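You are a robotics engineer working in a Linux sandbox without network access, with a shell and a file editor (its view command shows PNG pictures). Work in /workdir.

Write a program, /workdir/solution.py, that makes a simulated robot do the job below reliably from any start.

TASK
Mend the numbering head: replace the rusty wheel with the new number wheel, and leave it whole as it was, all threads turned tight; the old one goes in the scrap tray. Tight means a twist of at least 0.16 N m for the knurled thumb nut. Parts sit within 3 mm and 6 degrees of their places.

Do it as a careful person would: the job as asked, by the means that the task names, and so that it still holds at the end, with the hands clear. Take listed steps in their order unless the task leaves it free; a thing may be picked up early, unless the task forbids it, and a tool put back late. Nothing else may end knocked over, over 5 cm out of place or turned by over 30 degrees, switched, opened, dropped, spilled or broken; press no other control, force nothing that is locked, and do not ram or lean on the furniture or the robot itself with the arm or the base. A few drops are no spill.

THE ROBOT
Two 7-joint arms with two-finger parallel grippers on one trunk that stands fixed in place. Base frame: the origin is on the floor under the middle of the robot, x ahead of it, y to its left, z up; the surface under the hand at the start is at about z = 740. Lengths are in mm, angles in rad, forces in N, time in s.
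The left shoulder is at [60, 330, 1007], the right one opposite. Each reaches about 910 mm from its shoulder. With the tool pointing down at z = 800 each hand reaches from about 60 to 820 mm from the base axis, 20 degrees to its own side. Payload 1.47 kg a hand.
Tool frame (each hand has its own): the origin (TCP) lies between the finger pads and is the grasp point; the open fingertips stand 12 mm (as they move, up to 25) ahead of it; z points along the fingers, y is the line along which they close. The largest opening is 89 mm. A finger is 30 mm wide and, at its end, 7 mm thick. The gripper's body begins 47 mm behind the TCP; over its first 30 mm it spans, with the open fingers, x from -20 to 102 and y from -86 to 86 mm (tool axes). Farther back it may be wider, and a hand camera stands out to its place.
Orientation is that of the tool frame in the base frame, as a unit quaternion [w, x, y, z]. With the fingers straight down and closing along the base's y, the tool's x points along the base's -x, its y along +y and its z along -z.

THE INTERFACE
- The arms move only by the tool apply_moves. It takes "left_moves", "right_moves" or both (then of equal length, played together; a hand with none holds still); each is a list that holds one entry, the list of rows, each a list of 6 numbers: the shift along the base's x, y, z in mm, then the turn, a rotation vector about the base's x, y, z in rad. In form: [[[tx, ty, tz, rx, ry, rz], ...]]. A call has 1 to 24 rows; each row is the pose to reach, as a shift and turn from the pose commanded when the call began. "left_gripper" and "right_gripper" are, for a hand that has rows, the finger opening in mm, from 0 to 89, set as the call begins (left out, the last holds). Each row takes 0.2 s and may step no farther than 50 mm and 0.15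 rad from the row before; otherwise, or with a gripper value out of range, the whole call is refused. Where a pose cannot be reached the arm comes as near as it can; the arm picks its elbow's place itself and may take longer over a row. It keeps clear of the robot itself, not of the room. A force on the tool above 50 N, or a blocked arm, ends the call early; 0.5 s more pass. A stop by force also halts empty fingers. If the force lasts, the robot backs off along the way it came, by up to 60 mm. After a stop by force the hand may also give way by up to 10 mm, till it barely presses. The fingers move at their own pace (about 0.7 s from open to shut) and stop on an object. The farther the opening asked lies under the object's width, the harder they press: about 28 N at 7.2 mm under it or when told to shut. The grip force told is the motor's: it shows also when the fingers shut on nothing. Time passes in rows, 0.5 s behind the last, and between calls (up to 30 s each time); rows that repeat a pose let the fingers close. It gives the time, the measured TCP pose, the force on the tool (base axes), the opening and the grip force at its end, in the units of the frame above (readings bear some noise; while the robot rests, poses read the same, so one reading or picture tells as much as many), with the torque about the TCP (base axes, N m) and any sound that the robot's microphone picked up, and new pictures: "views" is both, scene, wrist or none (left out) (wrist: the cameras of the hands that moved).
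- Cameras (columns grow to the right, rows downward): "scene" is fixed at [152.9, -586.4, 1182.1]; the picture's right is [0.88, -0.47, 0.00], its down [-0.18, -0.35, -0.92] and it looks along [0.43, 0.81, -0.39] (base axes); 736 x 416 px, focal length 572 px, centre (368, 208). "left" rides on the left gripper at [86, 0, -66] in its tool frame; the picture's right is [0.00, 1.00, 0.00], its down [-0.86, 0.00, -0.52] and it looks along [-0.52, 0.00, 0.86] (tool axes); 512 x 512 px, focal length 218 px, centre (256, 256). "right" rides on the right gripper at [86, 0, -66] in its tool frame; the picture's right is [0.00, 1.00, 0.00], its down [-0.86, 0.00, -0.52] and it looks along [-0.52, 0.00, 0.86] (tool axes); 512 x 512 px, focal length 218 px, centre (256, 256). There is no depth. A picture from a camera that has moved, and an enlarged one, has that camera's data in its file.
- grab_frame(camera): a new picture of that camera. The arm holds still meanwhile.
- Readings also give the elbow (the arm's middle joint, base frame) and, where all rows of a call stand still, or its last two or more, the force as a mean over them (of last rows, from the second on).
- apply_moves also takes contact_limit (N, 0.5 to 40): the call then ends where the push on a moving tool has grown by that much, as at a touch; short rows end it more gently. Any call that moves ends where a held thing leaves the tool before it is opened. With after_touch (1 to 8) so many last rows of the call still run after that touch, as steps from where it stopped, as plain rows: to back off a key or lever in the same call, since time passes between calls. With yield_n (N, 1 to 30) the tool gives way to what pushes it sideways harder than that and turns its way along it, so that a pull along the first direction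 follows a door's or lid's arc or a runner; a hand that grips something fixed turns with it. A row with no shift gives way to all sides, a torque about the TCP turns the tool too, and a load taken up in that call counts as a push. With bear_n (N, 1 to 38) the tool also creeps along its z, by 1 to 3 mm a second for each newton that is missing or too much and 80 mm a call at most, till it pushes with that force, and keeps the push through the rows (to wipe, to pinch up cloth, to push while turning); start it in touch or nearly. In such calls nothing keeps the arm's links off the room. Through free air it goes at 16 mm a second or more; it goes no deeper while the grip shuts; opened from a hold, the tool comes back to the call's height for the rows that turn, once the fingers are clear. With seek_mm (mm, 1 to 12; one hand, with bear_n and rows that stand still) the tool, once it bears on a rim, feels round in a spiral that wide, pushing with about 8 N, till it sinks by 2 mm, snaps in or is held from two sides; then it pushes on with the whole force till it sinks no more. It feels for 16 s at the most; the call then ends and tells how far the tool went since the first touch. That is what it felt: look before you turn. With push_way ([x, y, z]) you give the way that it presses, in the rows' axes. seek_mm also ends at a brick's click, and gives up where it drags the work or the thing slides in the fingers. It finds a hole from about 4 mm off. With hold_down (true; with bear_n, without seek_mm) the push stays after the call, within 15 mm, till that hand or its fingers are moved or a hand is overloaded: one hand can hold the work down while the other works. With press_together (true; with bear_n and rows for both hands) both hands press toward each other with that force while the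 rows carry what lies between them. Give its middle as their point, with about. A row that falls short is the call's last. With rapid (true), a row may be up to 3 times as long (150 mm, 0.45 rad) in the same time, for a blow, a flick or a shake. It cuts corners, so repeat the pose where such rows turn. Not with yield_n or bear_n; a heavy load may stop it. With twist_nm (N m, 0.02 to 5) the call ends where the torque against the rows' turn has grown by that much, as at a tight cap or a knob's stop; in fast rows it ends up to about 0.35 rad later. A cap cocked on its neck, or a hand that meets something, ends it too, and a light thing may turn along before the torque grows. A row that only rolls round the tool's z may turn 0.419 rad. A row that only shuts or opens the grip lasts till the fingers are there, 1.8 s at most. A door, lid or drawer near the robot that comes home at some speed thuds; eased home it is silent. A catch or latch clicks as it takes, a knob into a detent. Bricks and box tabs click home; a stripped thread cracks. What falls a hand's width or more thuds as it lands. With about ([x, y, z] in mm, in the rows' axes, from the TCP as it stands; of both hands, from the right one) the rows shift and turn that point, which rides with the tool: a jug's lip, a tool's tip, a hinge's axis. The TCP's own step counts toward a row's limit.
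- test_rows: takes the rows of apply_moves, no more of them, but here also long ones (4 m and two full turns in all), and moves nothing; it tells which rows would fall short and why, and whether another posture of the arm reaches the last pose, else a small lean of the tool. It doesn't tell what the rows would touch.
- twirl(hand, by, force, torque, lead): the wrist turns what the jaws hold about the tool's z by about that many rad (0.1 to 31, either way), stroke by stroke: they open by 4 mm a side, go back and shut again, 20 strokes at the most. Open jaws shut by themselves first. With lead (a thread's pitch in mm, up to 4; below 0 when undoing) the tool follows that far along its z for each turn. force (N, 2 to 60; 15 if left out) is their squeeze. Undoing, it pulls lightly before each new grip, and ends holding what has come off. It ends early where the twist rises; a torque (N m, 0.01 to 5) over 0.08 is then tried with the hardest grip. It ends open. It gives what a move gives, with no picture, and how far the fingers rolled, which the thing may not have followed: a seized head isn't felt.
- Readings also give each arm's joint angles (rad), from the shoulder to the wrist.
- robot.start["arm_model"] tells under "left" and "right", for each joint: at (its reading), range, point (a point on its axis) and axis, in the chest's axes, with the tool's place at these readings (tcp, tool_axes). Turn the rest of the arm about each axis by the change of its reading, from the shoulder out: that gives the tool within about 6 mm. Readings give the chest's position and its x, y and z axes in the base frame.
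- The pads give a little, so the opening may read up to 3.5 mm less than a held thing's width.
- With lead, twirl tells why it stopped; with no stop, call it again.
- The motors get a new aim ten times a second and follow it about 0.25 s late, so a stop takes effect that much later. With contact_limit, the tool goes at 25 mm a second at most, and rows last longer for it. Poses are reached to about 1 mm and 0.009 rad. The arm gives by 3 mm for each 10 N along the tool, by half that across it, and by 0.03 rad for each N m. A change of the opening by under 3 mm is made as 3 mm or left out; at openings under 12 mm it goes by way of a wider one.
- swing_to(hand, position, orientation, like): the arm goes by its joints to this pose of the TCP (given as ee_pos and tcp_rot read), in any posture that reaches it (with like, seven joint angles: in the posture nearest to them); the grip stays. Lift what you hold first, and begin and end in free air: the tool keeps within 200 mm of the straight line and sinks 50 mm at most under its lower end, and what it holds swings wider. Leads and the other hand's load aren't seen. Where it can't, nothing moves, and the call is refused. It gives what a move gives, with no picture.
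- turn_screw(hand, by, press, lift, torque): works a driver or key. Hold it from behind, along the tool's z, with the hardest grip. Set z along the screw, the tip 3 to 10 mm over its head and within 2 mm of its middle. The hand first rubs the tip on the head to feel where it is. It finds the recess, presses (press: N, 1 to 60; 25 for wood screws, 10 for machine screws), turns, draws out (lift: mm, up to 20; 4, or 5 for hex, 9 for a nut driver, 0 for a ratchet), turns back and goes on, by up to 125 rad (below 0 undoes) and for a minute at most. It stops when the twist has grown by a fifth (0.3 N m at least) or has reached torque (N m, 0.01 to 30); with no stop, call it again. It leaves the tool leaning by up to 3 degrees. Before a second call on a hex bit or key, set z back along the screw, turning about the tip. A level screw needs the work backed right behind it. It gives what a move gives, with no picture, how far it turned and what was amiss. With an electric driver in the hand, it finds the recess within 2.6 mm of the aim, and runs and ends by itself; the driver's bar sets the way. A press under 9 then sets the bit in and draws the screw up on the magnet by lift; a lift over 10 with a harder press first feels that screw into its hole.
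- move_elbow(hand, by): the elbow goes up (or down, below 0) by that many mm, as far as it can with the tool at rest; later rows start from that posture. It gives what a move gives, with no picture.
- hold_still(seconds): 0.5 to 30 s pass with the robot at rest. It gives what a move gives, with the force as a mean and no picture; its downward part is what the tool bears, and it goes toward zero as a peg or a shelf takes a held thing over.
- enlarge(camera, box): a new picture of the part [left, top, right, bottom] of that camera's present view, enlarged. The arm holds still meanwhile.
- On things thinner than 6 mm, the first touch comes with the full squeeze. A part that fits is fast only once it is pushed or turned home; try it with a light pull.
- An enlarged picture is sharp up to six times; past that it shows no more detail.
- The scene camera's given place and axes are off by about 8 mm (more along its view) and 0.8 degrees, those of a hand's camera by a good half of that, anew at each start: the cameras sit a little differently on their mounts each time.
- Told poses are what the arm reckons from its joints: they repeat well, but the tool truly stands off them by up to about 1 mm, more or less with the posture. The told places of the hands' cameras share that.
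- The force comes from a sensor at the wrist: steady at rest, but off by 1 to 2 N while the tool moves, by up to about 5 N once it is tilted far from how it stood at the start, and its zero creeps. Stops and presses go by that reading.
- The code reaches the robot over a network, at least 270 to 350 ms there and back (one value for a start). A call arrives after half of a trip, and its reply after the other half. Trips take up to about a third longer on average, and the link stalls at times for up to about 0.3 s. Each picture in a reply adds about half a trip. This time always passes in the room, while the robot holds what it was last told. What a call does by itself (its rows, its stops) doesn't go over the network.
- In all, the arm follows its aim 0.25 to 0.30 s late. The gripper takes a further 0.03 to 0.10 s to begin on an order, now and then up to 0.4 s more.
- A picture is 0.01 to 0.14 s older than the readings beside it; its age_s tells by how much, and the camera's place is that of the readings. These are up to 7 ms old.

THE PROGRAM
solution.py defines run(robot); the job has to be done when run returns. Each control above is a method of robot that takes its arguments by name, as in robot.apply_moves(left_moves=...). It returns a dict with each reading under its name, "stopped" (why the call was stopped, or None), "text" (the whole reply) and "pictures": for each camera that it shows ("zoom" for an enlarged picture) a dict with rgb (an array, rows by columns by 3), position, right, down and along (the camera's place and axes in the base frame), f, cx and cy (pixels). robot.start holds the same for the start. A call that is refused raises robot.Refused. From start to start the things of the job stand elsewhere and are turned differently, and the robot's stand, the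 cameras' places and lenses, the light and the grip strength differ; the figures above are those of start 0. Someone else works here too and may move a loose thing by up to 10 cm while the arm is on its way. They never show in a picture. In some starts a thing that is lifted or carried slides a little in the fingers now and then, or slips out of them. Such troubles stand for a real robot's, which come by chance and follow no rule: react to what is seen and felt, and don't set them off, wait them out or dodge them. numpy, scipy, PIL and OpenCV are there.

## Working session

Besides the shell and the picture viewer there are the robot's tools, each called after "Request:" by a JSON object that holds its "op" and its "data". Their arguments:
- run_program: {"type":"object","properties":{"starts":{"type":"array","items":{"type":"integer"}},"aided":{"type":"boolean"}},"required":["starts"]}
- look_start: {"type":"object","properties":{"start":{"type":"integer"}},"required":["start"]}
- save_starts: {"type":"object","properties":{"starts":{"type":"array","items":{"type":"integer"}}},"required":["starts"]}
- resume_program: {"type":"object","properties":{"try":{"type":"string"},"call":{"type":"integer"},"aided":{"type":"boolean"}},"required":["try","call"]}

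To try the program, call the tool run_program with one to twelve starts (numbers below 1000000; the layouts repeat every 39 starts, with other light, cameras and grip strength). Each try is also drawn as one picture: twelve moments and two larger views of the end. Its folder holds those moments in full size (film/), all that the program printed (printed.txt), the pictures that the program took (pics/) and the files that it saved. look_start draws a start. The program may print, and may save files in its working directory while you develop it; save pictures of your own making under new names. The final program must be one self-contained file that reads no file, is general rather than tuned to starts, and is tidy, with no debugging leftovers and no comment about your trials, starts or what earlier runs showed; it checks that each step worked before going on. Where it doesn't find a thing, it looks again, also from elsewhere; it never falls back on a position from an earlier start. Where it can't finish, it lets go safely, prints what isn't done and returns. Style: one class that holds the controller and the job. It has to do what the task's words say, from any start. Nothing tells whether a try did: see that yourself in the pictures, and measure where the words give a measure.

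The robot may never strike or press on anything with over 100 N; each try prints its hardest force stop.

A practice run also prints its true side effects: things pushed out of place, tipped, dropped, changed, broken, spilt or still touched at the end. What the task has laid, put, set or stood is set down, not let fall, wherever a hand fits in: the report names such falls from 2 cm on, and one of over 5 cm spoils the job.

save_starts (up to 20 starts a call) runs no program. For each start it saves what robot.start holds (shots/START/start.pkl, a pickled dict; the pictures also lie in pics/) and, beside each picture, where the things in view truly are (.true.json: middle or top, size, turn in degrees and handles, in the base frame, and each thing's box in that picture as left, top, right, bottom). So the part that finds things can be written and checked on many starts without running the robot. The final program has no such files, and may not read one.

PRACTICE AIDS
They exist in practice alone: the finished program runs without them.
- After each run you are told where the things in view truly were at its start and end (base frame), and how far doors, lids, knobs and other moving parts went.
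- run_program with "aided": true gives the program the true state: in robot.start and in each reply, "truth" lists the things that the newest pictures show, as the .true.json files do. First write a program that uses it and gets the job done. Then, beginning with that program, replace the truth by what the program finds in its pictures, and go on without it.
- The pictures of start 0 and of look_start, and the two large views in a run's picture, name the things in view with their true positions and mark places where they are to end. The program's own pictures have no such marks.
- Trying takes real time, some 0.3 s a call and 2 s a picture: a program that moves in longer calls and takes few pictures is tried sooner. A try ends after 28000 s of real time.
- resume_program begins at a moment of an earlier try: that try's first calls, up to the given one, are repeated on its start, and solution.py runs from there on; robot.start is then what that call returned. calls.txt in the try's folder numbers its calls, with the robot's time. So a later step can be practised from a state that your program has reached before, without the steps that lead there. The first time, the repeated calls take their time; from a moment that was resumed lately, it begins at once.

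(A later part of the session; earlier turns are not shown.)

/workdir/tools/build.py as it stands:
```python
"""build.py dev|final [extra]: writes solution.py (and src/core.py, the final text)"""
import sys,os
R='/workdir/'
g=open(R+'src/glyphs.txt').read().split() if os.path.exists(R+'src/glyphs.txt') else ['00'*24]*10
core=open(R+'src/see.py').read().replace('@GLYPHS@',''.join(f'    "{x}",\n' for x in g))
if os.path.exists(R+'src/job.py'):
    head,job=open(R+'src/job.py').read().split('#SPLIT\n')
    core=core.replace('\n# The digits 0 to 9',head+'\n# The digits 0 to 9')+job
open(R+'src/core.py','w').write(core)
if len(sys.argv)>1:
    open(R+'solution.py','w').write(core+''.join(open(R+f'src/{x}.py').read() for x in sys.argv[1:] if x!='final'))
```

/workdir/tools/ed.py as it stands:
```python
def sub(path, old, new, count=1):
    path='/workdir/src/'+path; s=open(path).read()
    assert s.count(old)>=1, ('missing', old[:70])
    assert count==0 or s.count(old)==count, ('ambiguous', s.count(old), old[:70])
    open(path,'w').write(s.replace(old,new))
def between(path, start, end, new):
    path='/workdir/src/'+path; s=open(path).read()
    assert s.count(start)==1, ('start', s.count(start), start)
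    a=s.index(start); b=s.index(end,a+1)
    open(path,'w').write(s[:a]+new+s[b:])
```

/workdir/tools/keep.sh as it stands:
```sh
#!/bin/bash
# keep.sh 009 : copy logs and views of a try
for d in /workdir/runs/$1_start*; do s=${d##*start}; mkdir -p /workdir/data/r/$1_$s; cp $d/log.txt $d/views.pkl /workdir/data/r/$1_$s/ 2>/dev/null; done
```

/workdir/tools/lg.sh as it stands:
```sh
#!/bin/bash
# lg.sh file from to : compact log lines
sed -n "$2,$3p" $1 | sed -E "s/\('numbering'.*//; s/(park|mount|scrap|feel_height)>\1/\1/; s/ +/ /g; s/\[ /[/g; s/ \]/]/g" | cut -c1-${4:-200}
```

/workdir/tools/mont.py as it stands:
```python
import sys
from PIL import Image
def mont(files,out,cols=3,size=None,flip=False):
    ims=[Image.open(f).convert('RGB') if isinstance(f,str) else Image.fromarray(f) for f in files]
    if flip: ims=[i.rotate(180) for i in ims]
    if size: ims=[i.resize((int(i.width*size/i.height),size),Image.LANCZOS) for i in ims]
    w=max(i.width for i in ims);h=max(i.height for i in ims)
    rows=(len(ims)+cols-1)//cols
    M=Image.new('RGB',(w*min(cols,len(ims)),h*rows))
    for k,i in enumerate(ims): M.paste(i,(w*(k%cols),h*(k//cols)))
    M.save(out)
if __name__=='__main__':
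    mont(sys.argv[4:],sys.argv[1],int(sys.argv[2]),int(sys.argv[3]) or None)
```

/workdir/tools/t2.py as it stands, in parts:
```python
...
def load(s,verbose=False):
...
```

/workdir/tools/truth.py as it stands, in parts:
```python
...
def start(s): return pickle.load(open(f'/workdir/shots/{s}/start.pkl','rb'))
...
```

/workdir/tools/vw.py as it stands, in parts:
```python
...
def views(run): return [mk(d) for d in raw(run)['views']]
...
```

Request:
{"op": "run_program", "data": {"starts": [0,4,7,10,16,17,19,20,23,30,32,37], "aided": true}}

```text
start 0: the program ran to its end; ended at 587 s after 294 calls; force stops 0; side effects: none; picture: runs/012_start0/film.png
truly, at the start (base frame, mm): numbering head stand middle [483.0, 87.0, 796.0], turned -43.0 degrees; number wheel middle [478.0, 81.0, 778.0], turned -43.0 degrees; number wheel middle [478.0, 81.0, 790.0], turned -43.0 degrees; number wheel middle [478.0, 81.0, 802.0], turned -43.0 degrees; new number wheel middle [629.0, -140.0, 746.0], turned 157.0 degrees; number wheel middle [478.0, 81.0, 826.0], turned -43.0 degrees; end plate middle [488.0, 92.0, 836.0], turned -43.0 degrees; knurled thumb nut middle [478.0, 81.0, 849.0], turned -43.0 degrees; rusty wheel middle [478.0, 81.0, 814.0], turned -43.0 degrees; scrap top [618.0, 239.0, 744.0], turned -81.0 degrees; scrap tray middle [618.0, 239.0, 751.0], turned -81.0 degrees
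truly, at the end (base frame, mm): numbering head stand middle [483.0, 87.0, 796.0], turned -43.0 degrees; number wheel middle [478.0, 81.0, 778.0], turned -43.0 degrees; number wheel middle [478.0, 81.0, 790.0], turned -43.0 degrees; number wheel middle [478.0, 81.0, 802.0], turned -43.0 degrees; new number wheel middle [478.0, 81.0, 814.0], turned -43.0 degrees; number wheel middle [478.0, 81.0, 826.0], turned -43.0 degrees; end plate middle [488.0, 91.0, 836.0], turned -43.0 degrees; knurled thumb nut middle [478.0, 81.0, 849.0], turned -93.0 degrees; rusty wheel middle [620.0, 239.0, 750.0], turned -68.0 degrees; scrap top [618.0, 239.0, 744.0], turned -81.0 degrees
The head is mended and its nut is tight; the rusty wheel is in the scrap tray.

start 4: the program ran to its end; ended at 604 s after 357 calls; force stops 0; side effects: none; picture: runs/012_start4/film.png
truly, at the start (base frame, mm): numbering head stand middle [647.0, 1.0, 796.0], turned -122.0 degrees; number wheel middle [640.0, 5.0, 778.0], turned -122.0 degrees; number wheel middle [640.0, 5.0, 790.0], turned -122.0 degrees; number wheel middle [640.0, 5.0, 802.0], turned -122.0 degrees; new number wheel middle [663.0, -140.0, 746.0], turned -168.0 degrees; number wheel middle [640.0, 5.0, 826.0], turned -122.0 degrees; end plate middle [653.0, -3.0, 836.0], turned -122.0 degrees; knurled thumb nut middle [640.0, 5.0, 849.0], turned -122.0 degrees; rusty wheel middle [640.0, 5.0, 814.0], turned -122.0 degrees; scrap top [628.0, 210.0, 744.0], turned -93.0 degrees; scrap tray middle [628.0, 210.0, 751.0], turned -93.0 degrees
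truly, at the end (base frame, mm): numbering head stand middle [647.0, 1.0, 796.0], turned -122.0 degrees; number wheel middle [640.0, 5.0, 778.0], turned -122.0 degrees; number wheel middle [640.0, 5.0, 790.0], turned -122.0 degrees; number wheel middle [640.0, 5.0, 802.0], turned -122.0 degrees; new number wheel middle [657.0, -204.0, 746.0], turned -171.0 degrees; number wheel middle [464.0, -55.0, 746.0], turned -118.0 degrees; end plate middle [568.0, -128.0, 744.0], turned -128.0 degrees; knurled thumb nut middle [492.0, 33.0, 748.0], turned -39.0 degrees; rusty wheel middle [632.0, 209.0, 750.0], turned -119.0 degrees; scrap top [628.0, 210.0, 744.0], turned -93.0 degrees
Stopped: the new wheel doesn't end up in its place. Not done: fit the new wheel; put the head together and tighten the nut.

start 7: the program ran to its end; ended at 529 s after 278 calls; force stops 0; side effects: none; picture: runs/012_start7/film.png
truly, at the start (base frame, mm): numbering head stand middle [685.0, 60.0, 796.0], turned -69.0 degrees; number wheel middle [677.0, 57.0, 778.0], turned -69.0 degrees; number wheel middle [677.0, 57.0, 790.0], turned -69.0 degrees; number wheel middle [677.0, 57.0, 802.0], turned -69.0 degrees; new number wheel middle [701.0, -168.0, 746.0], turned 129.0 degrees; number wheel middle [677.0, 57.0, 826.0], turned -69.0 degrees; end plate middle [691.0, 62.0, 836.0], turned -69.0 degrees; knurled thumb nut middle [677.0, 57.0, 849.0], turned -69.0 degrees; rusty wheel middle [677.0, 57.0, 814.0], turned -69.0 degrees; scrap top [663.0, 236.0, 744.0], turned -84.0 degrees; scrap tray middle [663.0, 236.0, 751.0], turned -84.0 degrees
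truly, at the end (base frame, mm): numbering head stand middle [685.0, 60.0, 796.0], turned -69.0 degrees; number wheel middle [677.0, 57.0, 778.0], turned -69.0 degrees; number wheel middle [677.0, 57.0, 790.0], turned -69.0 degrees; number wheel middle [677.0, 57.0, 802.0], turned -69.0 degrees; new number wheel middle [677.0, 57.0, 814.0], turned -71.0 degrees; number wheel middle [677.0, 57.0, 826.0], turned -69.0 degrees; end plate middle [692.0, 62.0, 836.0], turned -69.0 degrees; knurled thumb nut middle [677.0, 57.0, 849.0], turned -76.0 degrees; rusty wheel middle [664.0, 238.0, 750.0], turned -73.0 degrees; scrap top [663.0, 236.0, 744.0], turned -84.0 degrees
The head is mended and its nut is tight; the rusty wheel is in the scrap tray.

start 10: the program ran to its end; ended at 277 s after 160 calls; force stops 0; side effects: none; picture: runs/012_start10/film.png
truly, at the start (base frame, mm): numbering head stand middle [604.0, -83.0, 796.0], turned -70.0 degrees; number wheel middle [597.0, -85.0, 778.0], turned -70.0 degrees; number wheel middle [597.0, -85.0, 790.0], turned -70.0 degrees; number wheel middle [597.0, -85.0, 802.0], turned -70.0 degrees; new number wheel middle [664.0, -209.0, 746.0], turned 61.0 degrees; number wheel middle [597.0, -85.0, 826.0], turned -70.0 degrees; end plate middle [611.0, -80.0, 836.0], turned -70.0 degrees; knurled thumb nut middle [597.0, -85.0, 849.0], turned -70.0 degrees; rusty wheel middle [597.0, -85.0, 814.0], turned -70.0 degrees; scrap top [626.0, 183.0, 744.0], turned -87.0 degrees; scrap tray middle [626.0, 183.0, 751.0], turned -87.0 degrees
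truly, at the end (base frame, mm): numbering head stand middle [604.0, -83.0, 796.0], turned -70.0 degrees; number wheel middle [596.0, -85.0, 778.0], turned -70.0 degrees; number wheel middle [596.0, -85.0, 790.0], turned -70.0 degrees; number wheel middle [596.0, -85.0, 802.0], turned -70.0 degrees; new number wheel middle [409.0, 80.0, 746.0], turned 90.0 degrees; number wheel middle [457.0, -13.0, 746.0], turned -73.0 degrees; end plate middle [545.0, 57.0, 744.0], turned -64.0 degrees; knurled thumb nut middle [448.0, -104.0, 748.0], turned -10.0 degrees; rusty wheel middle [628.0, 183.0, 750.0], turned -73.0 degrees; scrap top [626.0, 183.0, 744.0], turned -87.0 degrees; scrap tray middle [626.0, 183.0, 751.0], turned -87.0 degrees
Stopped: the right arm can't get through. Not done: fit the new wheel; put the head together and tighten the nut.
The right hand couldn't be cleared: the new wheel slipped from the fingers.
277s the new wheel slipped from the fingers

start 16: the program ran to its end; ended at 581 s after 286 calls; force stops 0; side effects: none; picture: runs/012_start16/film.png
truly, at the start (base frame, mm): numbering head stand middle [701.0, 193.0, 796.0], turned -48.0 degrees; number wheel middle [695.0, 188.0, 778.0], turned -48.0 degrees; number wheel middle [695.0, 188.0, 790.0], turned -48.0 degrees; number wheel middle [695.0, 188.0, 802.0], turned -48.0 degrees; new number wheel middle [755.0, -30.0, 746.0], turned -154.0 degrees; number wheel middle [695.0, 188.0, 826.0], turned -48.0 degrees; end plate middle [706.0, 198.0, 836.0], turned -48.0 degrees; knurled thumb nut middle [695.0, 188.0, 849.0], turned -48.0 degrees; rusty wheel middle [695.0, 188.0, 814.0], turned -48.0 degrees; scrap top [653.0, 373.0, 744.0], turned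 -81.0 degrees; scrap tray middle [653.0, 373.0, 751.0], turned -81.0 degrees
truly, at the end (base frame, mm): numbering head stand middle [701.0, 193.0, 796.0], turned -48.0 degrees; number wheel middle [695.0, 188.0, 778.0], turned -48.0 degrees; number wheel middle [695.0, 188.0, 790.0], turned -48.0 degrees; number wheel middle [695.0, 188.0, 802.0], turned -48.0 degrees; new number wheel middle [695.0, 188.0, 814.0], turned -48.0 degrees; number wheel middle [695.0, 188.0, 826.0], turned -48.0 degrees; end plate middle [706.0, 197.0, 836.0], turned -48.0 degrees; knurled thumb nut middle [695.0, 188.0, 849.0], turned -67.0 degrees; rusty wheel middle [655.0, 373.0, 750.0], turned -68.0 degrees; scrap top [653.0, 373.0, 744.0], turned -81.0 degrees
The head is mended and its nut is tight; the rusty wheel is in the scrap tray.

start 17: the program ran to its end; ended at 570 s after 281 calls; force stops 0; side effects: none; picture: runs/012_start17/film.png
truly, at the start (base frame, mm): numbering head stand middle [686.0, -20.0, 796.0], turned -111.0 degrees; number wheel middle [678.0, -17.0, 778.0], turned -111.0 degrees; number wheel middle [678.0, -17.0, 790.0], turned -111.0 degrees; number wheel middle [678.0, -17.0, 802.0], turned -111.0 degrees; new number wheel middle [536.0, -148.0, 746.0], turned -35.0 degrees; number wheel middle [678.0, -17.0, 826.0], turned -111.0 degrees; end plate middle [692.0, -22.0, 836.0], turned -111.0 degrees; knurled thumb nut middle [678.0, -17.0, 849.0], turned -111.0 degrees; rusty wheel middle [678.0, -17.0, 814.0], turned -111.0 degrees; scrap top [640.0, 203.0, 744.0], turned -91.0 degrees; scrap tray middle [640.0, 203.0, 751.0], turned -91.0 degrees
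truly, at the end (base frame, mm): numbering head stand middle [686.0, -20.0, 796.0], turned -111.0 degrees; number wheel middle [678.0, -17.0, 778.0], turned -111.0 degrees; number wheel middle [678.0, -17.0, 790.0], turned -111.0 degrees; number wheel middle [678.0, -17.0, 802.0], turned -111.0 degrees; new number wheel middle [678.0, -17.0, 814.0], turned -111.0 degrees; number wheel middle [678.0, -17.0, 826.0], turned -111.0 degrees; end plate middle [693.0, -23.0, 836.0], turned -111.0 degrees; knurled thumb nut middle [678.0, -17.0, 849.0], turned -5.0 degrees; rusty wheel middle [642.0, 202.0, 750.0], turned -114.0 degrees; scrap top [640.0, 203.0, 744.0], turned -91.0 degrees
The head is mended and its nut is tight; the rusty wheel is in the scrap tray.

start 19: the program ran to its end; ended at 560 s after 278 calls; force stops 0; side effects: none; picture: runs/012_start19/film.png
truly, at the start (base frame, mm): numbering head stand middle [611.0, -26.0, 796.0], turned -66.0 degrees; number wheel middle [604.0, -29.0, 778.0], turned -66.0 degrees; number wheel middle [604.0, -29.0, 790.0], turned -66.0 degrees; number wheel middle [604.0, -29.0, 802.0], turned -66.0 degrees; new number wheel middle [633.0, -236.0, 746.0], turned 123.0 degrees; number wheel middle [604.0, -29.0, 826.0], turned -66.0 degrees; end plate middle [618.0, -23.0, 836.0], turned -66.0 degrees; knurled thumb nut middle [604.0, -29.0, 849.0], turned -66.0 degrees; rusty wheel middle [604.0, -29.0, 814.0], turned -66.0 degrees; scrap top [589.0, 184.0, 744.0], turned -88.0 degrees; scrap tray middle [589.0, 184.0, 751.0], turned -88.0 degrees
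truly, at the end (base frame, mm): numbering head stand middle [611.0, -26.0, 796.0], turned -66.0 degrees; number wheel middle [604.0, -29.0, 778.0], turned -66.0 degrees; number wheel middle [604.0, -29.0, 790.0], turned -66.0 degrees; number wheel middle [604.0, -29.0, 802.0], turned -66.0 degrees; new number wheel middle [604.0, -29.0, 814.0], turned -67.0 degrees; number wheel middle [604.0, -29.0, 826.0], turned -66.0 degrees; end plate middle [618.0, -24.0, 836.0], turned -66.0 degrees; knurled thumb nut middle [604.0, -29.0, 849.0], turned -68.0 degrees; rusty wheel middle [592.0, 186.0, 750.0], turned -108.0 degrees; scrap top [589.0, 184.0, 744.0], turned -88.0 degrees
The head is mended and its nut is tight; the rusty wheel is in the scrap tray.

start 20: the program ran to its end; ended at 547 s after 276 calls; force stops 0; side effects: none; picture: runs/012_start20/film.png
truly, at the start (base frame, mm): numbering head stand middle [682.0, 277.0, 796.0], turned -49.0 degrees; number wheel middle [676.0, 271.0, 778.0], turned -49.0 degrees; number wheel middle [676.0, 271.0, 790.0], turned -49.0 degrees; number wheel middle [676.0, 271.0, 802.0], turned -49.0 degrees; new number wheel middle [760.0, 119.0, 746.0], turned 107.0 degrees; number wheel middle [676.0, 271.0, 826.0], turned -49.0 degrees; end plate middle [688.0, 281.0, 836.0], turned -49.0 degrees; knurled thumb nut middle [676.0, 271.0, 849.0], turned -49.0 degrees; rusty wheel middle [676.0, 271.0, 814.0], turned -49.0 degrees; scrap top [591.0, 522.0, 744.0], turned -79.0 degrees; scrap tray middle [591.0, 522.0, 751.0], turned -79.0 degrees
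truly, at the end (base frame, mm): numbering head stand middle [682.0, 277.0, 796.0], turned -49.0 degrees; number wheel middle [676.0, 271.0, 778.0], turned -49.0 degrees; number wheel middle [676.0, 271.0, 790.0], turned -49.0 degrees; number wheel middle [676.0, 271.0, 802.0], turned -49.0 degrees; new number wheel middle [676.0, 271.0, 814.0], turned -49.0 degrees; number wheel middle [676.0, 272.0, 826.0], turned -49.0 degrees; end plate middle [688.0, 282.0, 836.0], turned -49.0 degrees; knurled thumb nut middle [676.0, 271.0, 849.0], turned -76.0 degrees; rusty wheel middle [592.0, 524.0, 750.0], turned 52.0 degrees; scrap top [591.0, 522.0, 744.0], turned -79.0 degrees; scrap tray middle [591.0, 522.0, 751.0], turned -79.0 degrees
The head is mended and its nut is tight; the rusty wheel is in the scrap tray.

start 23: the program ran to its end; ended at 569 s after 290 calls; force stops 0; side effects: none; picture: runs/012_start23/film.png
truly, at the start (base frame, mm): numbering head stand middle [652.0, -11.0, 796.0], turned -109.0 degrees; number wheel middle [645.0, -8.0, 778.0], turned -109.0 degrees; number wheel middle [645.0, -8.0, 790.0], turned -109.0 degrees; number wheel middle [645.0, -8.0, 802.0], turned -109.0 degrees; new number wheel middle [592.0, -269.0, 746.0], turned -146.0 degrees; number wheel middle [645.0, -8.0, 826.0], turned -109.0 degrees; end plate middle [659.0, -13.0, 836.0], turned -109.0 degrees; knurled thumb nut middle [645.0, -8.0, 849.0], turned -109.0 degrees; rusty wheel middle [645.0, -8.0, 814.0], turned -109.0 degrees; scrap top [718.0, 175.0, 744.0], turned -97.0 degrees; scrap tray middle [718.0, 175.0, 751.0], turned -97.0 degrees
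truly, at the end (base frame, mm): numbering head stand middle [652.0, -11.0, 796.0], turned -109.0 degrees; number wheel middle [645.0, -8.0, 778.0], turned -109.0 degrees; number wheel middle [645.0, -8.0, 790.0], turned -109.0 degrees; number wheel middle [645.0, -8.0, 802.0], turned -109.0 degrees; new number wheel middle [645.0, -8.0, 814.0], turned -109.0 degrees; number wheel middle [645.0, -8.0, 826.0], turned -109.0 degrees; end plate middle [659.0, -13.0, 836.0], turned -109.0 degrees; knurled thumb nut middle [645.0, -8.0, 849.0], turned -5.0 degrees; rusty wheel middle [722.0, 174.0, 750.0], turned 1.0 degrees; scrap top [718.0, 175.0, 744.0], turned -97.0 degrees
The head is mended and its nut is tight; the rusty wheel is in the scrap tray.
408s the thumb nut slipped from the fingers

start 30: the program ran to its end; ended at 552 s after 316 calls; force stops 0; side effects: none; picture: runs/012_start30/film.png
truly, at the start (base frame, mm): numbering head stand middle [607.0, 266.0, 796.0], turned -54.0 degrees; number wheel middle [600.0, 261.0, 778.0], turned -54.0 degrees; number wheel middle [600.0, 261.0, 790.0], turned -54.0 degrees; number wheel middle [600.0, 261.0, 802.0], turned -54.0 degrees; new number wheel middle [618.0, 36.0, 746.0], turned -21.0 degrees; number wheel middle [600.0, 261.0, 826.0], turned -54.0 degrees; end plate middle [612.0, 270.0, 836.0], turned -54.0 degrees; knurled thumb nut middle [600.0, 261.0, 849.0], turned -54.0 degrees; rusty wheel middle [600.0, 261.0, 814.0], turned -54.0 degrees; scrap top [569.0, 567.0, 744.0], turned -86.0 degrees; scrap tray middle [569.0, 567.0, 751.0], turned -86.0 degrees; numbering head leaflet middle [855.0, 360.0, 873.0], turned -69.0 degrees
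truly, at the end (base frame, mm): numbering head stand middle [607.0, 266.0, 796.0], turned -54.0 degrees; number wheel middle [600.0, 261.0, 778.0], turned -54.0 degrees; number wheel middle [600.0, 261.0, 790.0], turned -54.0 degrees; number wheel middle [600.0, 261.0, 802.0], turned -54.0 degrees; new number wheel middle [601.0, 100.0, 746.0], turned -8.0 degrees; number wheel middle [444.0, 264.0, 746.0], turned -57.0 degrees; end plate middle [519.0, 391.0, 744.0], turned -42.0 degrees; knurled thumb nut middle [476.0, 177.0, 748.0], turned -5.0 degrees; rusty wheel middle [567.0, 569.0, 750.0], turned 47.0 degrees; scrap top [569.0, 567.0, 744.0], turned -86.0 degrees; scrap tray middle [569.0, 567.0, 751.0], turned -86.0 degrees
Stopped: the new wheel slipped from the fingers. Not done: fit the new wheel; put the head together and tighten the nut.
283s the new wheel is no longer where it was; 303s the new wheel slipped from the fingers; 329s the new wheel slipped from the fingers; 488s the new wheel slipped from the fingers

start 32: the program ran to its end; ended at 308 s after 163 calls; force stops 0; side effects: none; picture: runs/012_start32/film.png
truly, at the start (base frame, mm): numbering head stand middle [681.0, 170.0, 796.0], turned -51.0 degrees; number wheel middle [675.0, 165.0, 778.0], turned -51.0 degrees; number wheel middle [675.0, 165.0, 790.0], turned -51.0 degrees; number wheel middle [675.0, 165.0, 802.0], turned -51.0 degrees; new number wheel middle [752.0, -90.0, 746.0], turned -54.0 degrees; number wheel middle [675.0, 165.0, 826.0], turned -51.0 degrees; end plate middle [687.0, 175.0, 836.0], turned -51.0 degrees; knurled thumb nut middle [675.0, 165.0, 849.0], turned -51.0 degrees; rusty wheel middle [675.0, 165.0, 814.0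], turned -51.0 degrees; scrap top [584.0, 405.0, 744.0], turned -76.0 degrees; scrap tray middle [584.0, 405.0, 751.0], turned -76.0 degrees
truly, at the end (base frame, mm): numbering head stand middle [681.0, 170.0, 796.0], turned -51.0 degrees; number wheel middle [675.0, 165.0, 778.0], turned -51.0 degrees; number wheel middle [675.0, 165.0, 790.0], turned -51.0 degrees; number wheel middle [675.0, 165.0, 802.0], turned -51.0 degrees; new number wheel middle [638.0, -65.0, 746.0], turned -35.0 degrees; number wheel middle [508.0, 269.0, 746.0], turned -44.0 degrees; end plate middle [531.0, 167.0, 744.0], turned -57.0 degrees; knurled thumb nut middle [559.0, 70.0, 748.0], turned 9.0 degrees; rusty wheel middle [583.0, 406.0, 750.0], turned 57.0 degrees; scrap top [584.0, 405.0, 744.0], turned -76.0 degrees; scrap tray middle [584.0, 405.0, 751.0], turned -76.0 degrees
Stopped: the left arm can't get through. Not done: fit the new wheel; put the head together and tighten the nut.
295s the new wheel is no longer where it was

start 37: the program ran to its end; ended at 519 s after 273 calls; force stops 0; side effects: none; picture: runs/012_start37/film.png
truly, at the start (base frame, mm): numbering head stand middle [682.0, -310.0, 796.0], turned 178.0 degrees; number wheel middle [682.0, -302.0, 778.0], turned 178.0 degrees; number wheel middle [682.0, -302.0, 790.0], turned 178.0 degrees; number wheel middle [682.0, -302.0, 802.0], turned 178.0 degrees; new number wheel middle [714.0, -484.0, 746.0], turned -131.0 degrees; number wheel middle [682.0, -302.0, 826.0], turned 178.0 degrees; end plate middle [681.0, -317.0, 836.0], turned 178.0 degrees; knurled thumb nut middle [682.0, -302.0, 849.0], turned 178.0 degrees; rusty wheel middle [682.0, -302.0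, 814.0], turned 178.0 degrees; scrap top [740.0, -61.0, 744.0], turned -104.0 degrees; scrap tray middle [740.0, -61.0, 751.0], turned -104.0 degrees
truly, at the end (base frame, mm): numbering head stand middle [682.0, -310.0, 796.0], turned 178.0 degrees; number wheel middle [682.0, -302.0, 778.0], turned 178.0 degrees; number wheel middle [682.0, -302.0, 790.0], turned 178.0 degrees; number wheel middle [682.0, -302.0, 802.0], turned 178.0 degrees; new number wheel middle [682.0, -302.0, 814.0], turned 178.0 degrees; number wheel middle [682.0, -302.0, 826.0], turned 178.0 degrees; end plate middle [682.0, -317.0, 836.0], turned 178.0 degrees; knurled thumb nut middle [682.0, -302.0, 849.0], turned -29.0 degrees; rusty wheel middle [723.0, -57.0, 750.0], turned -123.0 degrees; scrap top [740.0, -61.0, 744.0], turned -104.0 degrees
The head is mended and its nut is tight; the rusty wheel is in the scrap tray.
```

```bash
cd /workdir; tools/keep.sh 012
cd data/r; n=$(grep -n "TAKE new wheel" 012_4/log.txt | head -1 | cut -d: -f1); ../../tools/lg.sh 012_4/log.txt $n $((n+75)) 150 | grep -v "rise\|sight$\|lower\|let_go" | cut -c1-130; echo; tail -12 012_10/log.txt | cut -c1-330; echo; tail -14 012_32/log.txt | cut -c1-330
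```

```text
== TAKE new wheel real 539
145 263s l pick_up>rest>cross [329.6 429.6 1099.3 y51.4 t0.0,-0.6] aim[0.4 0.4 0.2] F[0.4 -0.1 -0.3] M-0.03 o52.0 j-2.10 
146 266s r pick_up>cross [667.2 -139.2 904.1 y-131.1 t-0.0,0.1] aim[0. -0.6 0.4] F[-0.5 0.3 -0.7] M0.01 o70.0 j-0.67 
148 LOOK p36 r pick_up>search>sight>look_at ('new numbe', [663.0, -140.0, 746.0], -168.0, 0)
 FIT p36 WHEEL q0.87 n42 [662.6 -139.6 739.6 y-5.1 t-0.1,0.0]
149 269s r pick_up>cross [662.6 -139.6 905.0 y-131.1 t-0.0,0.1] aim[0. 0. -0.4] F[0.1 0.5 -0.7] M0.0 o54.7 j-0.67 
151 LOOK p37 r pick_up>look_at ('new numbe', [663.0, -140.0, 746.0], -168.0, 0)
 FIT p37 WHEEL q0.97 n6 [662.9 -139.8 739.5 y-5.3 t-0.0,0.1]
 READ None None
152 276s r pick_up [663.0 -139.4 785.4 y-131.1 t-0.0,0.1] aim[-0.1 -0.4 -0.3] F[-0.2 0.4 -0.6] M0.02 o54.7 j-0.71 
154 280s r pick_up>grip>wait [663.3 -139.9 765.5 y-131.1 t-0.0,0.1] aim[-0.4 0.1 -0.4] F[-0.3 0.3 -0.7] M0.01 o40.5 j-0.71 
156 LOOK p38 r mount>see_held>look_at ('new numbe', [663.0, -140.0, 886.0], -167.0, 0)
 FIT p38 WHEEL q0.85 n42 [662.9 -139.6 879.1 y30.8 t-0.0,0.2]
 READ None None
157 LOOK p39 r mount>park>park>see_held>look_at ('new numbe', [663.0, -139.0, 885.0], -167.0, 0)
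 FIT p39 WHEEL q0.86 n42 [662.9 -139.5 878.9 y-5.2 t-0.1,0.2]
 READ None None
158 285s r mount>park>park>set_down>cross [656.1 -204.8 905.5 y-136.9 t0.1,-0.2] aim[-0.4 0.2 -0.6] F[0.2 0.2 -2.] M0.0 o40.5 j-0.
159 286s r mount>park>park>set_down [655.7 -205.0 796.7 y-136.9 t0.0,-0.1] aim[-0. 0.4 0.6] F[0. 0.2 -2.1] M0.01 o40.5 j-0.73 
== park True
== mount False
== TAKE new wheel real 573
163 294s r pick_up>cross [657.2 -203.8 904.4 y-136.8 t0.1,-0.2] aim[-0.4 -0.1 0.2] F[0.4 0.2 -0.6] M0.01 o70.0 j-0.68 
165 LOOK p41 r pick_up>search>sight>look_at ('new numbe', [656.0, -204.0, 746.0], -173.0, 0)
 FIT p41 WHEEL q0.87 n42 [655.9 -204.3 739.8 y-10.8 t-0.1,0.1]
166 297s r pick_up>cross [655.7 -203.9 904.5 y-136.8 t0.1,-0.2] aim[0.2 -0.4 0.1] F[0.6 0.3 -0.8] M0.0 o54.7 j-0.68 
168 LOOK p42 r pick_up>look_at ('new numbe', [656.0, -204.0, 746.0], -173.0, 0)
 FIT p42 WHEEL q0.96 n6 [656.2 -204.2 739.5 y-11.0 t0.0,0.1]
 READ None None
169 304s r pick_up [656.1 -204.1 785.6 y-136.9 t0.1,-0.2] aim[0.1 -0.1 -0.5] F[0. 0. -0.6] M-0.01 o54.7 j-0.72 
171 307s r pick_up>grip>wait [656.6 -204.2 765.2 y-136.8 t0.0,-0.1] aim[-0.4 -0. -0.1] F[0.2 0.5 -0.2] M0.0 o40.5 j-0.73 
173 LOOK p43 r mount>see_held>look_at ('new numbe', [656.0, -204.0, 886.0], -173.0, 0)
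 FIT p43 WHEEL q0.87 n42 [655.9 -204.3 878.9 y-10.8 t0.0,0.2]
 READ None None
174 LOOK p44 r mount>park>park>see_held>look_at ('new numbe', [656.0, -204.0, 885.0], -173.0, 0)
 FIT p44 WHEEL q0.83 n42 [655.8 -204.2 878.6 y-10.9 t0.0,0.2]
 READ None None
175 312s r mount>park>park>set_down>cross [656.3 -204.1 904.4 y-136.8 t0.0,-0.1] aim[-0.1 0.7 0.2] F[0.2 0.5 -1.8] M0.0 o40.5 j-0.
176 314s r mount>park>park>set_down [657.1 -203.8 797.8 y-136.9 t0.1,-0.2] aim[-0.8 0.3 -0.6] F[0.2 0.7 -1.2] M0.0 o40.5 j-0.72 
== park True
== mount False
== TAKE new wheel real 604
181 322s r pick_up>cross [656.9 -204.2 904.8 y-136.9 t0.1,-0.2] aim[-0.1 0.2 -0.2] F[0. 0.2 -0.8] M0.0 o70.0 j-0.67 
183 LOOK p46 r pick_up>search>sight>look_at ('new numbe', [657.0, -204.0, 746.0], -173.0, 0)
 FIT p46 WHEEL q0.84 n42 [656.2 -203.6 739.6 y-10.6 t0.0,0.1]
184 325s r pick_up>cross [656.1 -203.6 904.8 y-136.9 t0.1,-0.2] aim[0.1 0. -0.2] F[0.4 0.2 -0.8] M0.0 o54.7 j-0.67 
186 LOOK p47 r pick_up>look_at ('new numbe', [657.0, -204.0, 746.0], -173.0, 0)
 FIT p47 WHEEL q0.97 n6 [656.5 -203.8 739.6 y-10.9 t-0.0,0.1]
 READ None None
187 332s r pick_up [656.2 -203.9 784.5 y-136.9 t0.1,-0.2] aim[0.3 0.1 0.6] F[-0.1 0.4 -0.7] M0.01 o54.7 j-0.71 
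189 336s r pick_up>grip>wait [656.8 -203.5 764.9 y-136.9 t0.0,-0.1] aim[-0.3 -0.3 0.1] F[0. 0.2 -0.9] M0.0 o40.5 j-0.72 
191 LOOK p48 r mount>see_held>look_at ('new numbe', [656.0, -204.0, 886.0], -173.0, 0)
 FIT p48 WHEEL q0.81 n42 [655.9 -203.8 879.1 y-10.7 t0.1,0.3]
 READ None None
192 LOOK p49 r mount>park>park>see_held>look_at ('new numbe', [656.0, -204.0, 885.0], -173.0, 0)
 FIT p49 WHEEL q0.84 n42 [655.8 -203.7 878.7 y-10.7 t0.0,0.4]
 READ None None

154 270s r withdraw>park>park>set_down>lower [473.9 106.2 876.4 y15.6 t0.6,-0.0] aim[0. 0. 0.] F[-0.4  0.  -0.6] M0.0 o40.3 j-1.98  right hand out of reach, approached as far as the arm can: row 1 (row 1: joint 1 at its end (1 is at the shoul
155 271s r withdraw>park>park>set_down>lower [472.7 107.3 863.3 y15.6 t0.5,0.1] aim[0. 0. 0.] F[-0.5 -0.1 -0.4] M0.0 o40.3 j-1.97  right hand out of reach, approached as far as the arm can: row 1 (row 1: joint 1 at its end (1 is at the shoul
156 272s r withdraw>park>park>set_down>rise [473.9 106.5 879.3 y15.6 t0.6,-0.1] aim[0. 0. 0.] F[-0.4  0.  -0.8] M-0.02 o40.3 j-1.98  right hand out of reach, approached as far as the arm can: row 1 (row 1: joint 1 at its end (1 is at the shoul
157   LOOK p42 r withdraw>park>park>see_held>look_at ('new numbe', [474.0, 107.0, 862.0], 88.0, 1)
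    FIT p42 WHEEL q0.92 n42 [473.7 108.3 854.0 y33.5 t0.7,-0.1]
    READ 0 [473.7 108.3 854.0 y33.5 t0.7,-0.1]
158 274s r withdraw>park>park>set_down>cross>rise [474.2 105.6 892.5 y15.1 t0.7,-0.3] aim[0. 0. 0.] F[-0.5  0.1 -0.6] M-0.01 o40.3 j-1.98  right hand out of reach, approached as far as the arm can: row 1 (row 1: joint 1 at its end (1 is at the shoul
159 276s r withdraw>park>park>set_down>cross [408.8 78.4 902.9 y18.8 t-0.1,-0.1] aim[-0.5  0.1  0.8] F[-0.3  0.  -1.1] M0.0 o40.3 j-1.90 
  !! the new wheel slipped from the fingers
160 277s r withdraw>park>park>set_down [408.4 79.1 798.1 y18.8 t0.2,-0.1] aim[0. 0. 0.] F[-0.7  0.2  0.8] M0.0 o0.0 j-1.85 in row 4 (right hand): the held thing left the tool; the commanded pose is now the measured one heard: thud
== SETBACK the new wheel slipped from the fingers
real 572

155   LOOK p37 l pick_up>look_at
    FIT p37 WHEEL q0.00 n21 None
== SETBACK the new wheel is no longer where it was seen
== TAKE new wheel real 595
156 298s l pick_up>cross>rise [557.4 -26.2 906.8 y66.6 t0.1,-0.2] aim[ 0.4 -0.7 -0.3] F[-0.1  0.3 -0.3] M-0.01 o54.7 j-0.93 
157 299s l pick_up>cross [557.4 -26.2 906.4 y66.6 t0.1,-0.2] aim[ 0.4 -0.8 -0.1] F[ 0.1  0.3 -0.3] M0.0 o70.1 j-0.93 
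158   LOOK p38 l pick_up>search>sight
159   LOOK p39 l pick_up>search>sight>look_at ('new numbe', [638.0, -65.0, 746.0], -35.0, 0)
    FIT p39 WHEEL q0.95 n6 [637.6 -66.5 741.6 y-17.2 t-0.0,-0.0]
160 302s l pick_up>cross [588.9 -41.8 905.9 y69.0 t-0.2,0.0] aim[0. 0. 0.] F[-0.1  0.2  0. ] M-0.01 o54.7 j-0.82  left hand out of reach, approached as far as the arm can: row 1 (row 1: joint 1 at its end (1 is at the should
161 303s l pick_up>cross [591.0 -40.3 906.0 y69.6 t-0.1,-0.1] aim[0. 0. 0.] F[0.  0.5 0. ] M0.0 o54.7 j-0.82  left hand out of reach, approached as far as the arm can: row 1 (row 1: joint 1 at its end (1 is at the should
162 304s l pick_up>cross [592.2 -39.6 905.9 y69.6 t-0.1,-0.1] aim[0. 0. 0.] F[-0.1  0.3 -0.1] M0.0 o54.7 j-0.82  left hand out of reach, approached as far as the arm can: row 1 (row 1: joint 1 at its end (1 is at the should
163 308s l withdraw>rest>cross [330.0 429.3 1101.8 y51.3 t-0.3,-0.4] aim[ 0.   0.6 -0.3] F[ 0.2  0.3 -0.1] M-0.01 o54.7 j-1.39 
real 605
```

```bash
cd /workdir; cd data/r; grep -c "out of reach" 012_*/log.txt | paste -sd' '; n=$(grep -n "TAKE new wheel" 012_10/log.txt | head -1 | cut -d: -f1); ../../tools/lg.sh 012_10/log.txt $n $((n+26)) 150 | grep -v "rise\|sight$\|lower\|let_go" | cut -c1-130; n=$(grep -n "TAKE new wheel" 012_30/log.txt | head -1 | cut -d: -f1); ../../tools/lg.sh 012_30/log.txt $n $((n+400)) 200 | grep -A0 "left the tool\|READ" | uniq -c
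```

```text
012_0/log.txt:0 012_10/log.txt:11 012_16/log.txt:0 012_17/log.txt:0 012_19/log.txt:0 012_20/log.txt:0 012_23/log.txt:0 012_30/log.txt:0 012_32/log.txt:3 012_37/log.txt:0 012_4/log.txt:0 012_7/log.txt:0
== TAKE new wheel real 524
134 238s l pick_up>rest>cross [330.7 429.9 1099.1 y51.4 t0.1,0.3] aim[-0.6 0.1 0.] F[-0.1 0.3 0.3] M-0.01 o52.8 j-2.37 
135 241s r pick_up>cross [659.8 -213.3 904.8 y-11.1 t-0.1,0.6] aim[0.1 0.5 -0.5] F[-0.2 0. 0.8] M0.0 o70.1 j-2.32 
137 LOOK p38 r pick_up>search>sight>look_at ('new numbe', [664.0, -209.0, 746.0], 61.0, 0)
 FIT p38 WHEEL q0.96 n6 [663.4 -208.0 739.1 y7.0 t-0.1,0.2]
138 243s r pick_up>cross [663.1 -208.0 903.6 y-11.0 t-0.1,0.4] aim[0.3 0. 0.5] F[0.4 0.4 0.5] M0.01 o54.7 j-2.32 
140 LOOK p39 r pick_up>look_at ('new numbe', [664.0, -209.0, 746.0], 61.0, 0)
 FIT p39 WHEEL q0.98 n6 [663.7 -208.0 738.6 y7.0 t-0.1,0.1]
 READ 0 [663.7 -208.0 738.6 y7.0 t-0.1,0.1]
141 251s r pick_up [663.3 -208.2 784.4 y-10.6 t-0.1,0.0] aim[0.4 0.2 0.2] F[-0.4 0.1 0.5] M0.01 o54.7 j-2.25 
143 254s r pick_up>grip>wait [663.6 -207.9 764.4 y-10.6 t-0.1,0.0] aim[0.1 -0. 0.1] F[-0.3 0. 0.7] M0.0 o40.3 j-2.25 
145 LOOK p40 r mount>park>park>see_held>look_at ('new numbe', [664.0, -207.0, 886.0], 61.0, 0)
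 FIT p40 WHEEL q0.88 n42 [663.9 -206.3 878.7 y7.0 t0.0,0.3]
 READ 0 [663.9 -206.3 878.7 y7.0 t0.0,0.3]
146 260s r mount>park>park>set_down>cross [475.1 100.8 903.5 y15.6 t0.2,0.0] aim[0. 0. 0.] F[-0.4 0.1 -0.5] M0.0 o40.3 j-2.01 righ
147 261s r mount>park>park>set_down>cross [475.3 100.7 904.3 y15.6 t0.3,0.0] aim[0. 0. 0.] F[-0.3 0.2 -0.6] M0.0 o40.3 j-2.02 righ
148 263s r mount>park>park>set_down>cross [475.3 100.7 904.2 y15.6 t0.3,0.0] aim[0. 0. 0.] F[-0.3 0.2 -0.6] M0.0 o40.3 j-2.02 righ
149 LOOK p41 r withdraw>park>see_held>look_at ('new numbe', [475.0, 102.0, 886.0], 88.0, 0)
 FIT p41 WHEEL q0.92 n42 [475.2 102.4 878.9 y33.6 t0.3,0.1]
 READ 0 [475.2 102.4 878.9 y33.6 t0.3,0.1]
150 264s r withdraw>park>set_down>cross [476.1 101.8 904.1 y15.6 t0.3,0.2] aim[0. 0. 0.] F[-0.3 0.1 -0.5] M0.0 o40.3 j-2.02 right 
151 266s r withdraw>park>set_down>cross [474.6 102.2 904.7 y15.6 t0.3,0.0] aim[0. 0. 0.] F[-0.3 0.1 -0.7] M0.0 o40.3 j-2.01 right 
152 267s r withdraw>park>set_down>cross [475.4 102.8 904.4 y15.6 t0.3,0.2] aim[0. 0. 0.] F[-0.4 0.1 -0.6] M0.0 o40.3 j-2.02 right 
      1  READ None None
      1 --
      1  READ None None
      1 --
      1  READ None None
      1 --
      1  READ None None
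      1 --
      1 166 303s l pick_up>rise [536.6 64.0 859.0 y166.3 t-0.3,0.2] aim[0. 0. 0.] F[0. 0. 0.] M0.01 o0.0 j0.27 in row 5 (left hand): the held thing left the tool; the commanded pose is now the measured one
      1 --
      1  READ None None
      1 --
      1  READ None None
      1 --
      1  READ None None
      1 --
      1 182 329s l mount>park>park>set_down>lower [600.4 99.9 776.5 y172.1 t-0.3,0.1] aim[0. 0. 0.] F[0.2 0.4 2.3] M0.02 o0.0 j0.25 in row 1 (left hand): the held thing left the tool; the commanded pose is no
      1 --
      1 183 330s l pick_up>cross>rise [600.0 100.1 819.4 y172.1 t-0.3,0.1] aim[0. 0. 0.] F[0.1 -0.2 -0.1] M0.01 o0.0 j0.25 in row 3 (left hand): the held thing left the tool; the commanded pose is now the mea
      1 --
      1  READ None None
      1 --
      1  READ None None
      1 --
      1  READ None None
      1 --
      1  READ None None
      1 --
      1  READ None None
      1 --
      1  READ None None
      1 --
      1  READ None None
      1 --
      1  READ None None
      1 --
      1  READ None None
      1 --
      1  READ None None
      1 --
      1  READ None None
      1 --
      1  READ None None
      1 --
      1  READ None None
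      1 --
      1  READ None None
      1 --
      1  READ None None
      1 --
      1  READ None None
      1 --
      1 279 488s l pick_up>rise [600.8 99.9 860.2 y171.1 t-0.3,-0.3] aim[0. 0. 0.] F[-0.1 0. 0.5] M0.02 o0.0 j0.27 in row 5 (left hand): the held thing left the tool; the commanded pose is now the measured on
      1 --
      1  READ None None
      1 --
      1  READ None None
      1 --
      1  READ None None
      1 --
      1  READ None None
      1 --
      1  READ None None
      1 --
      1  READ None None
```

```bash
cd /workdir; python3 - <<'E'
import pickle,numpy as np
np.set_printoptions(suppress=True,precision=2,linewidth=200)
s=pickle.load(open('shots/0/start.pkl','rb'))
for h in ('left','right'):
    m=s['arm_model'][h]
    for k in range(7): print(h,k,m['at'][k],m['range'][k],m['point'][k],m['axis'][k])
    print(m['tcp'],m['tool_axes'])
for k in range(0,39,3):
    s=pickle.load(open(f'shots/{k}/start.pkl','rb')); print(k,*[f"{s[h+'_joint angles']} {np.round(s[h+'_elbow'])}" for h in('left','right')])
E
cat > src/exp1.py <<'E'


def run(robot):
    r=robot.start
    def show(s,r): print(s,r['right_ee_pos'],r['right_joint angles'],r['right_elbow'],*[l for l in r['text'].split('\n') if not l.startswith(('clock','left_','right_','chest','truth'))])
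    show('start',r); print('left',r['left_ee_pos'],r['left_joint angles'],r['left_elbow'])
    d=np.array([440,160,905])-r['right_ee_pos']; rows=[[*(d*k/10),0,0,0.05*k] for k in range(1,11)]
    print(robot.test_rows(right_moves=[rows])['text'][:700])
    r=robot.apply_moves(right_moves=[rows]); show('go',r)
    for by in (60,-60,-60):
        show(f'elbow {by}',robot.move_elbow(hand='right',by=by))
    try: r=robot.swing_to(hand='right',position=[440,160,905],orientation=r['right_tcp_rot']); show('swing',r)
    except robot.Refused as e: print(e)
E
python3 tools/build.py exp1
```

```text
left 0 1.1671 [-3.05433, 3.05433] [60.0, 330.0, 0.0] [0.0, 0.0, -1.0]
left 1 -0.68085 [-2.02458, 2.05949] [60.0, 330.0, 0.0] [0.9196, 0.3927, 0.0]
left 2 -0.72292 [-3.05433, 3.05433] [-12.4, 499.6, 227.7] [0.2472, -0.5789, -0.777]
left 3 2.09021 [-0.05236, 3.15905] [31.5, 485.1, 252.5] [0.4878, 0.7673, -0.4164]
left 4 -0.42987 [-3.05433, 3.05433] [338.1, 332.9, 331.1] [-0.8495, 0.527, -0.0241]
left 5 1.59453 [-1.65806, 3.10669] [338.1, 332.9, 331.1] [0.5272, 0.8498, 0.0003]
left 6 -2.5871 [-3.05433, 3.05433] [402.7, 292.9, 234.2] [-0.0004, -0.0001, 1.0]
[402.7, 292.9, 84.4] [[-1.0, 0.0008, -0.0004], [0.0008, 1.0, 0.0001], [0.0004, 0.0001, -1.0]]
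right 0 1.15262 [-3.05433, 3.05433] [60.0, -330.0, 0.0] [0.0, 0.0, 1.0]
right 1 -0.30334 [-2.02458, 2.05949] [60.0, -330.0, 0.0] [-0.9138, 0.4061, 0.0]
right 2 -0.63809 [-3.05433, 3.05433] [24.5, -410.0, 279.6] [-0.1213, -0.2729, 0.9544]
right 3 2.07624 [-0.05236, 3.15905] [69.4, -385.9, 292.2] [-0.5032, 0.8457, 0.1779]
right 4 -0.18588 [-3.05433, 3.05433] [369.8, -204.5, 279.6] [0.8073, 0.5335, -0.2522]
right 5 1.31685 [-1.65806, 3.10669] [369.8, -204.5, 279.6] [-0.5515, 0.8342, -0.001]
right 6 -2.55987 [-3.05433, 3.05433] [433.2, -162.7, 182.5] [-0.0002, -0.0014, -1.0]
[433.1, -162.9, 32.7] [[-1.0, -0.0025, 0.0002], [-0.0025, 1.0, -0.0014], [-0.0002, -0.0014, -1.0]]
0 [1.168, -0.681, -0.723, 2.091, -0.429, 1.595, -2.587] [  32.  485. 1259.] [1.152, -0.304, -0.639, 2.077, -0.187, 1.316, -2.56] [  69. -386. 1299.]
3 [0.258, 0.084, 0.278, 1.836, -0.021, 1.227, -2.601] [ 129.  297. 1295.] [-1.045, -0.496, 0.719, 2.018, 0.318, 1.511, 2.733] [  37. -222. 1283.]
6 [0.853, -0.246, -0.173, 1.922, -0.042, 1.464, -2.452] [  53.  352. 1304.] [1.124, -0.539, -0.66, 2.224, -0.326, 1.372, -2.536] [  39. -448. 1280.]
9 [0.759, -0.351, -0.138, 2.073, -0.047, 1.415, -2.505] [  27.  371. 1300.] [1.114, -0.599, -0.634, 2.171, -0.342, 1.478, -2.539] [  31. -460. 1273.]
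12 [0.841, -0.206, -0.363, 2.131, -0.077, 1.206, -2.63] [  66.  351. 1304.] [1.623, -0.599, -1.194, 2.047, -0.562, 1.375, -2.52] [ 116. -477. 1260.]
15 [1.279, -0.382, -0.744, 2.094, -0.262, 1.342, -2.508] [  73.  410. 1293.] [1.403, -0.819, -0.915, 2.166, -0.618, 1.555, -2.454] [  69. -526. 1231.]
18 [1.234, -0.552, -0.689, 2.072, -0.34, 1.517, -2.501] [  52.  453. 1278.] [1.162, -0.271, -0.663, 2.157, -0.175, 1.204, -2.56] [  75. -378. 1300.]
21 [1.215, -0.585, -0.709, 2.189, -0.374, 1.426, -2.491] [  47.  462. 1273.] [1.698, -0.419, -1.112, 1.89, -0.377, 1.456, -2.471] [ 119. -421. 1284.]
24 [0.487, -0.229, -0.056, 2.105, -0.012, 1.265, -2.705] [  47.  340. 1304.] [0.698, -0.126, -0.187, 2.026, -0.028, 1.241, -2.621] [  78. -328. 1304.]
27 [0.557, 0.18, 0.171, 1.587, -0.031, 1.377, -2.41] [ 143.  268. 1286.] [-1.141, -0.429, 0.744, 2.079, 0.291, 1.393, 2.646] [  56. -236. 1289.]
30 [-0.885, -0.23, 0.581, 2.121, 0.133, 1.218, 2.779] [  67.  293. 1302.] [0.637, -0.096, 0.101, 1.799, 0.009, 1.438, -2.405] [  76. -312. 1304.]
33 [-1.239, -0.557, 0.642, 2.1, 0.323, 1.508, 2.447] [  51.  207. 1278.] [0.508, 0.168, 0.209, 1.497, -0.033, 1.48, -2.424] [ 141. -272. 1287.]
36 [0.822, -0.187, -0.34, 2.136, -0.066, 1.182, -2.632] [  69.  346. 1304.] [1.093, -0.686, -0.621, 2.206, -0.379, 1.529, -2.538] [  17. -480. 1261.]
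```

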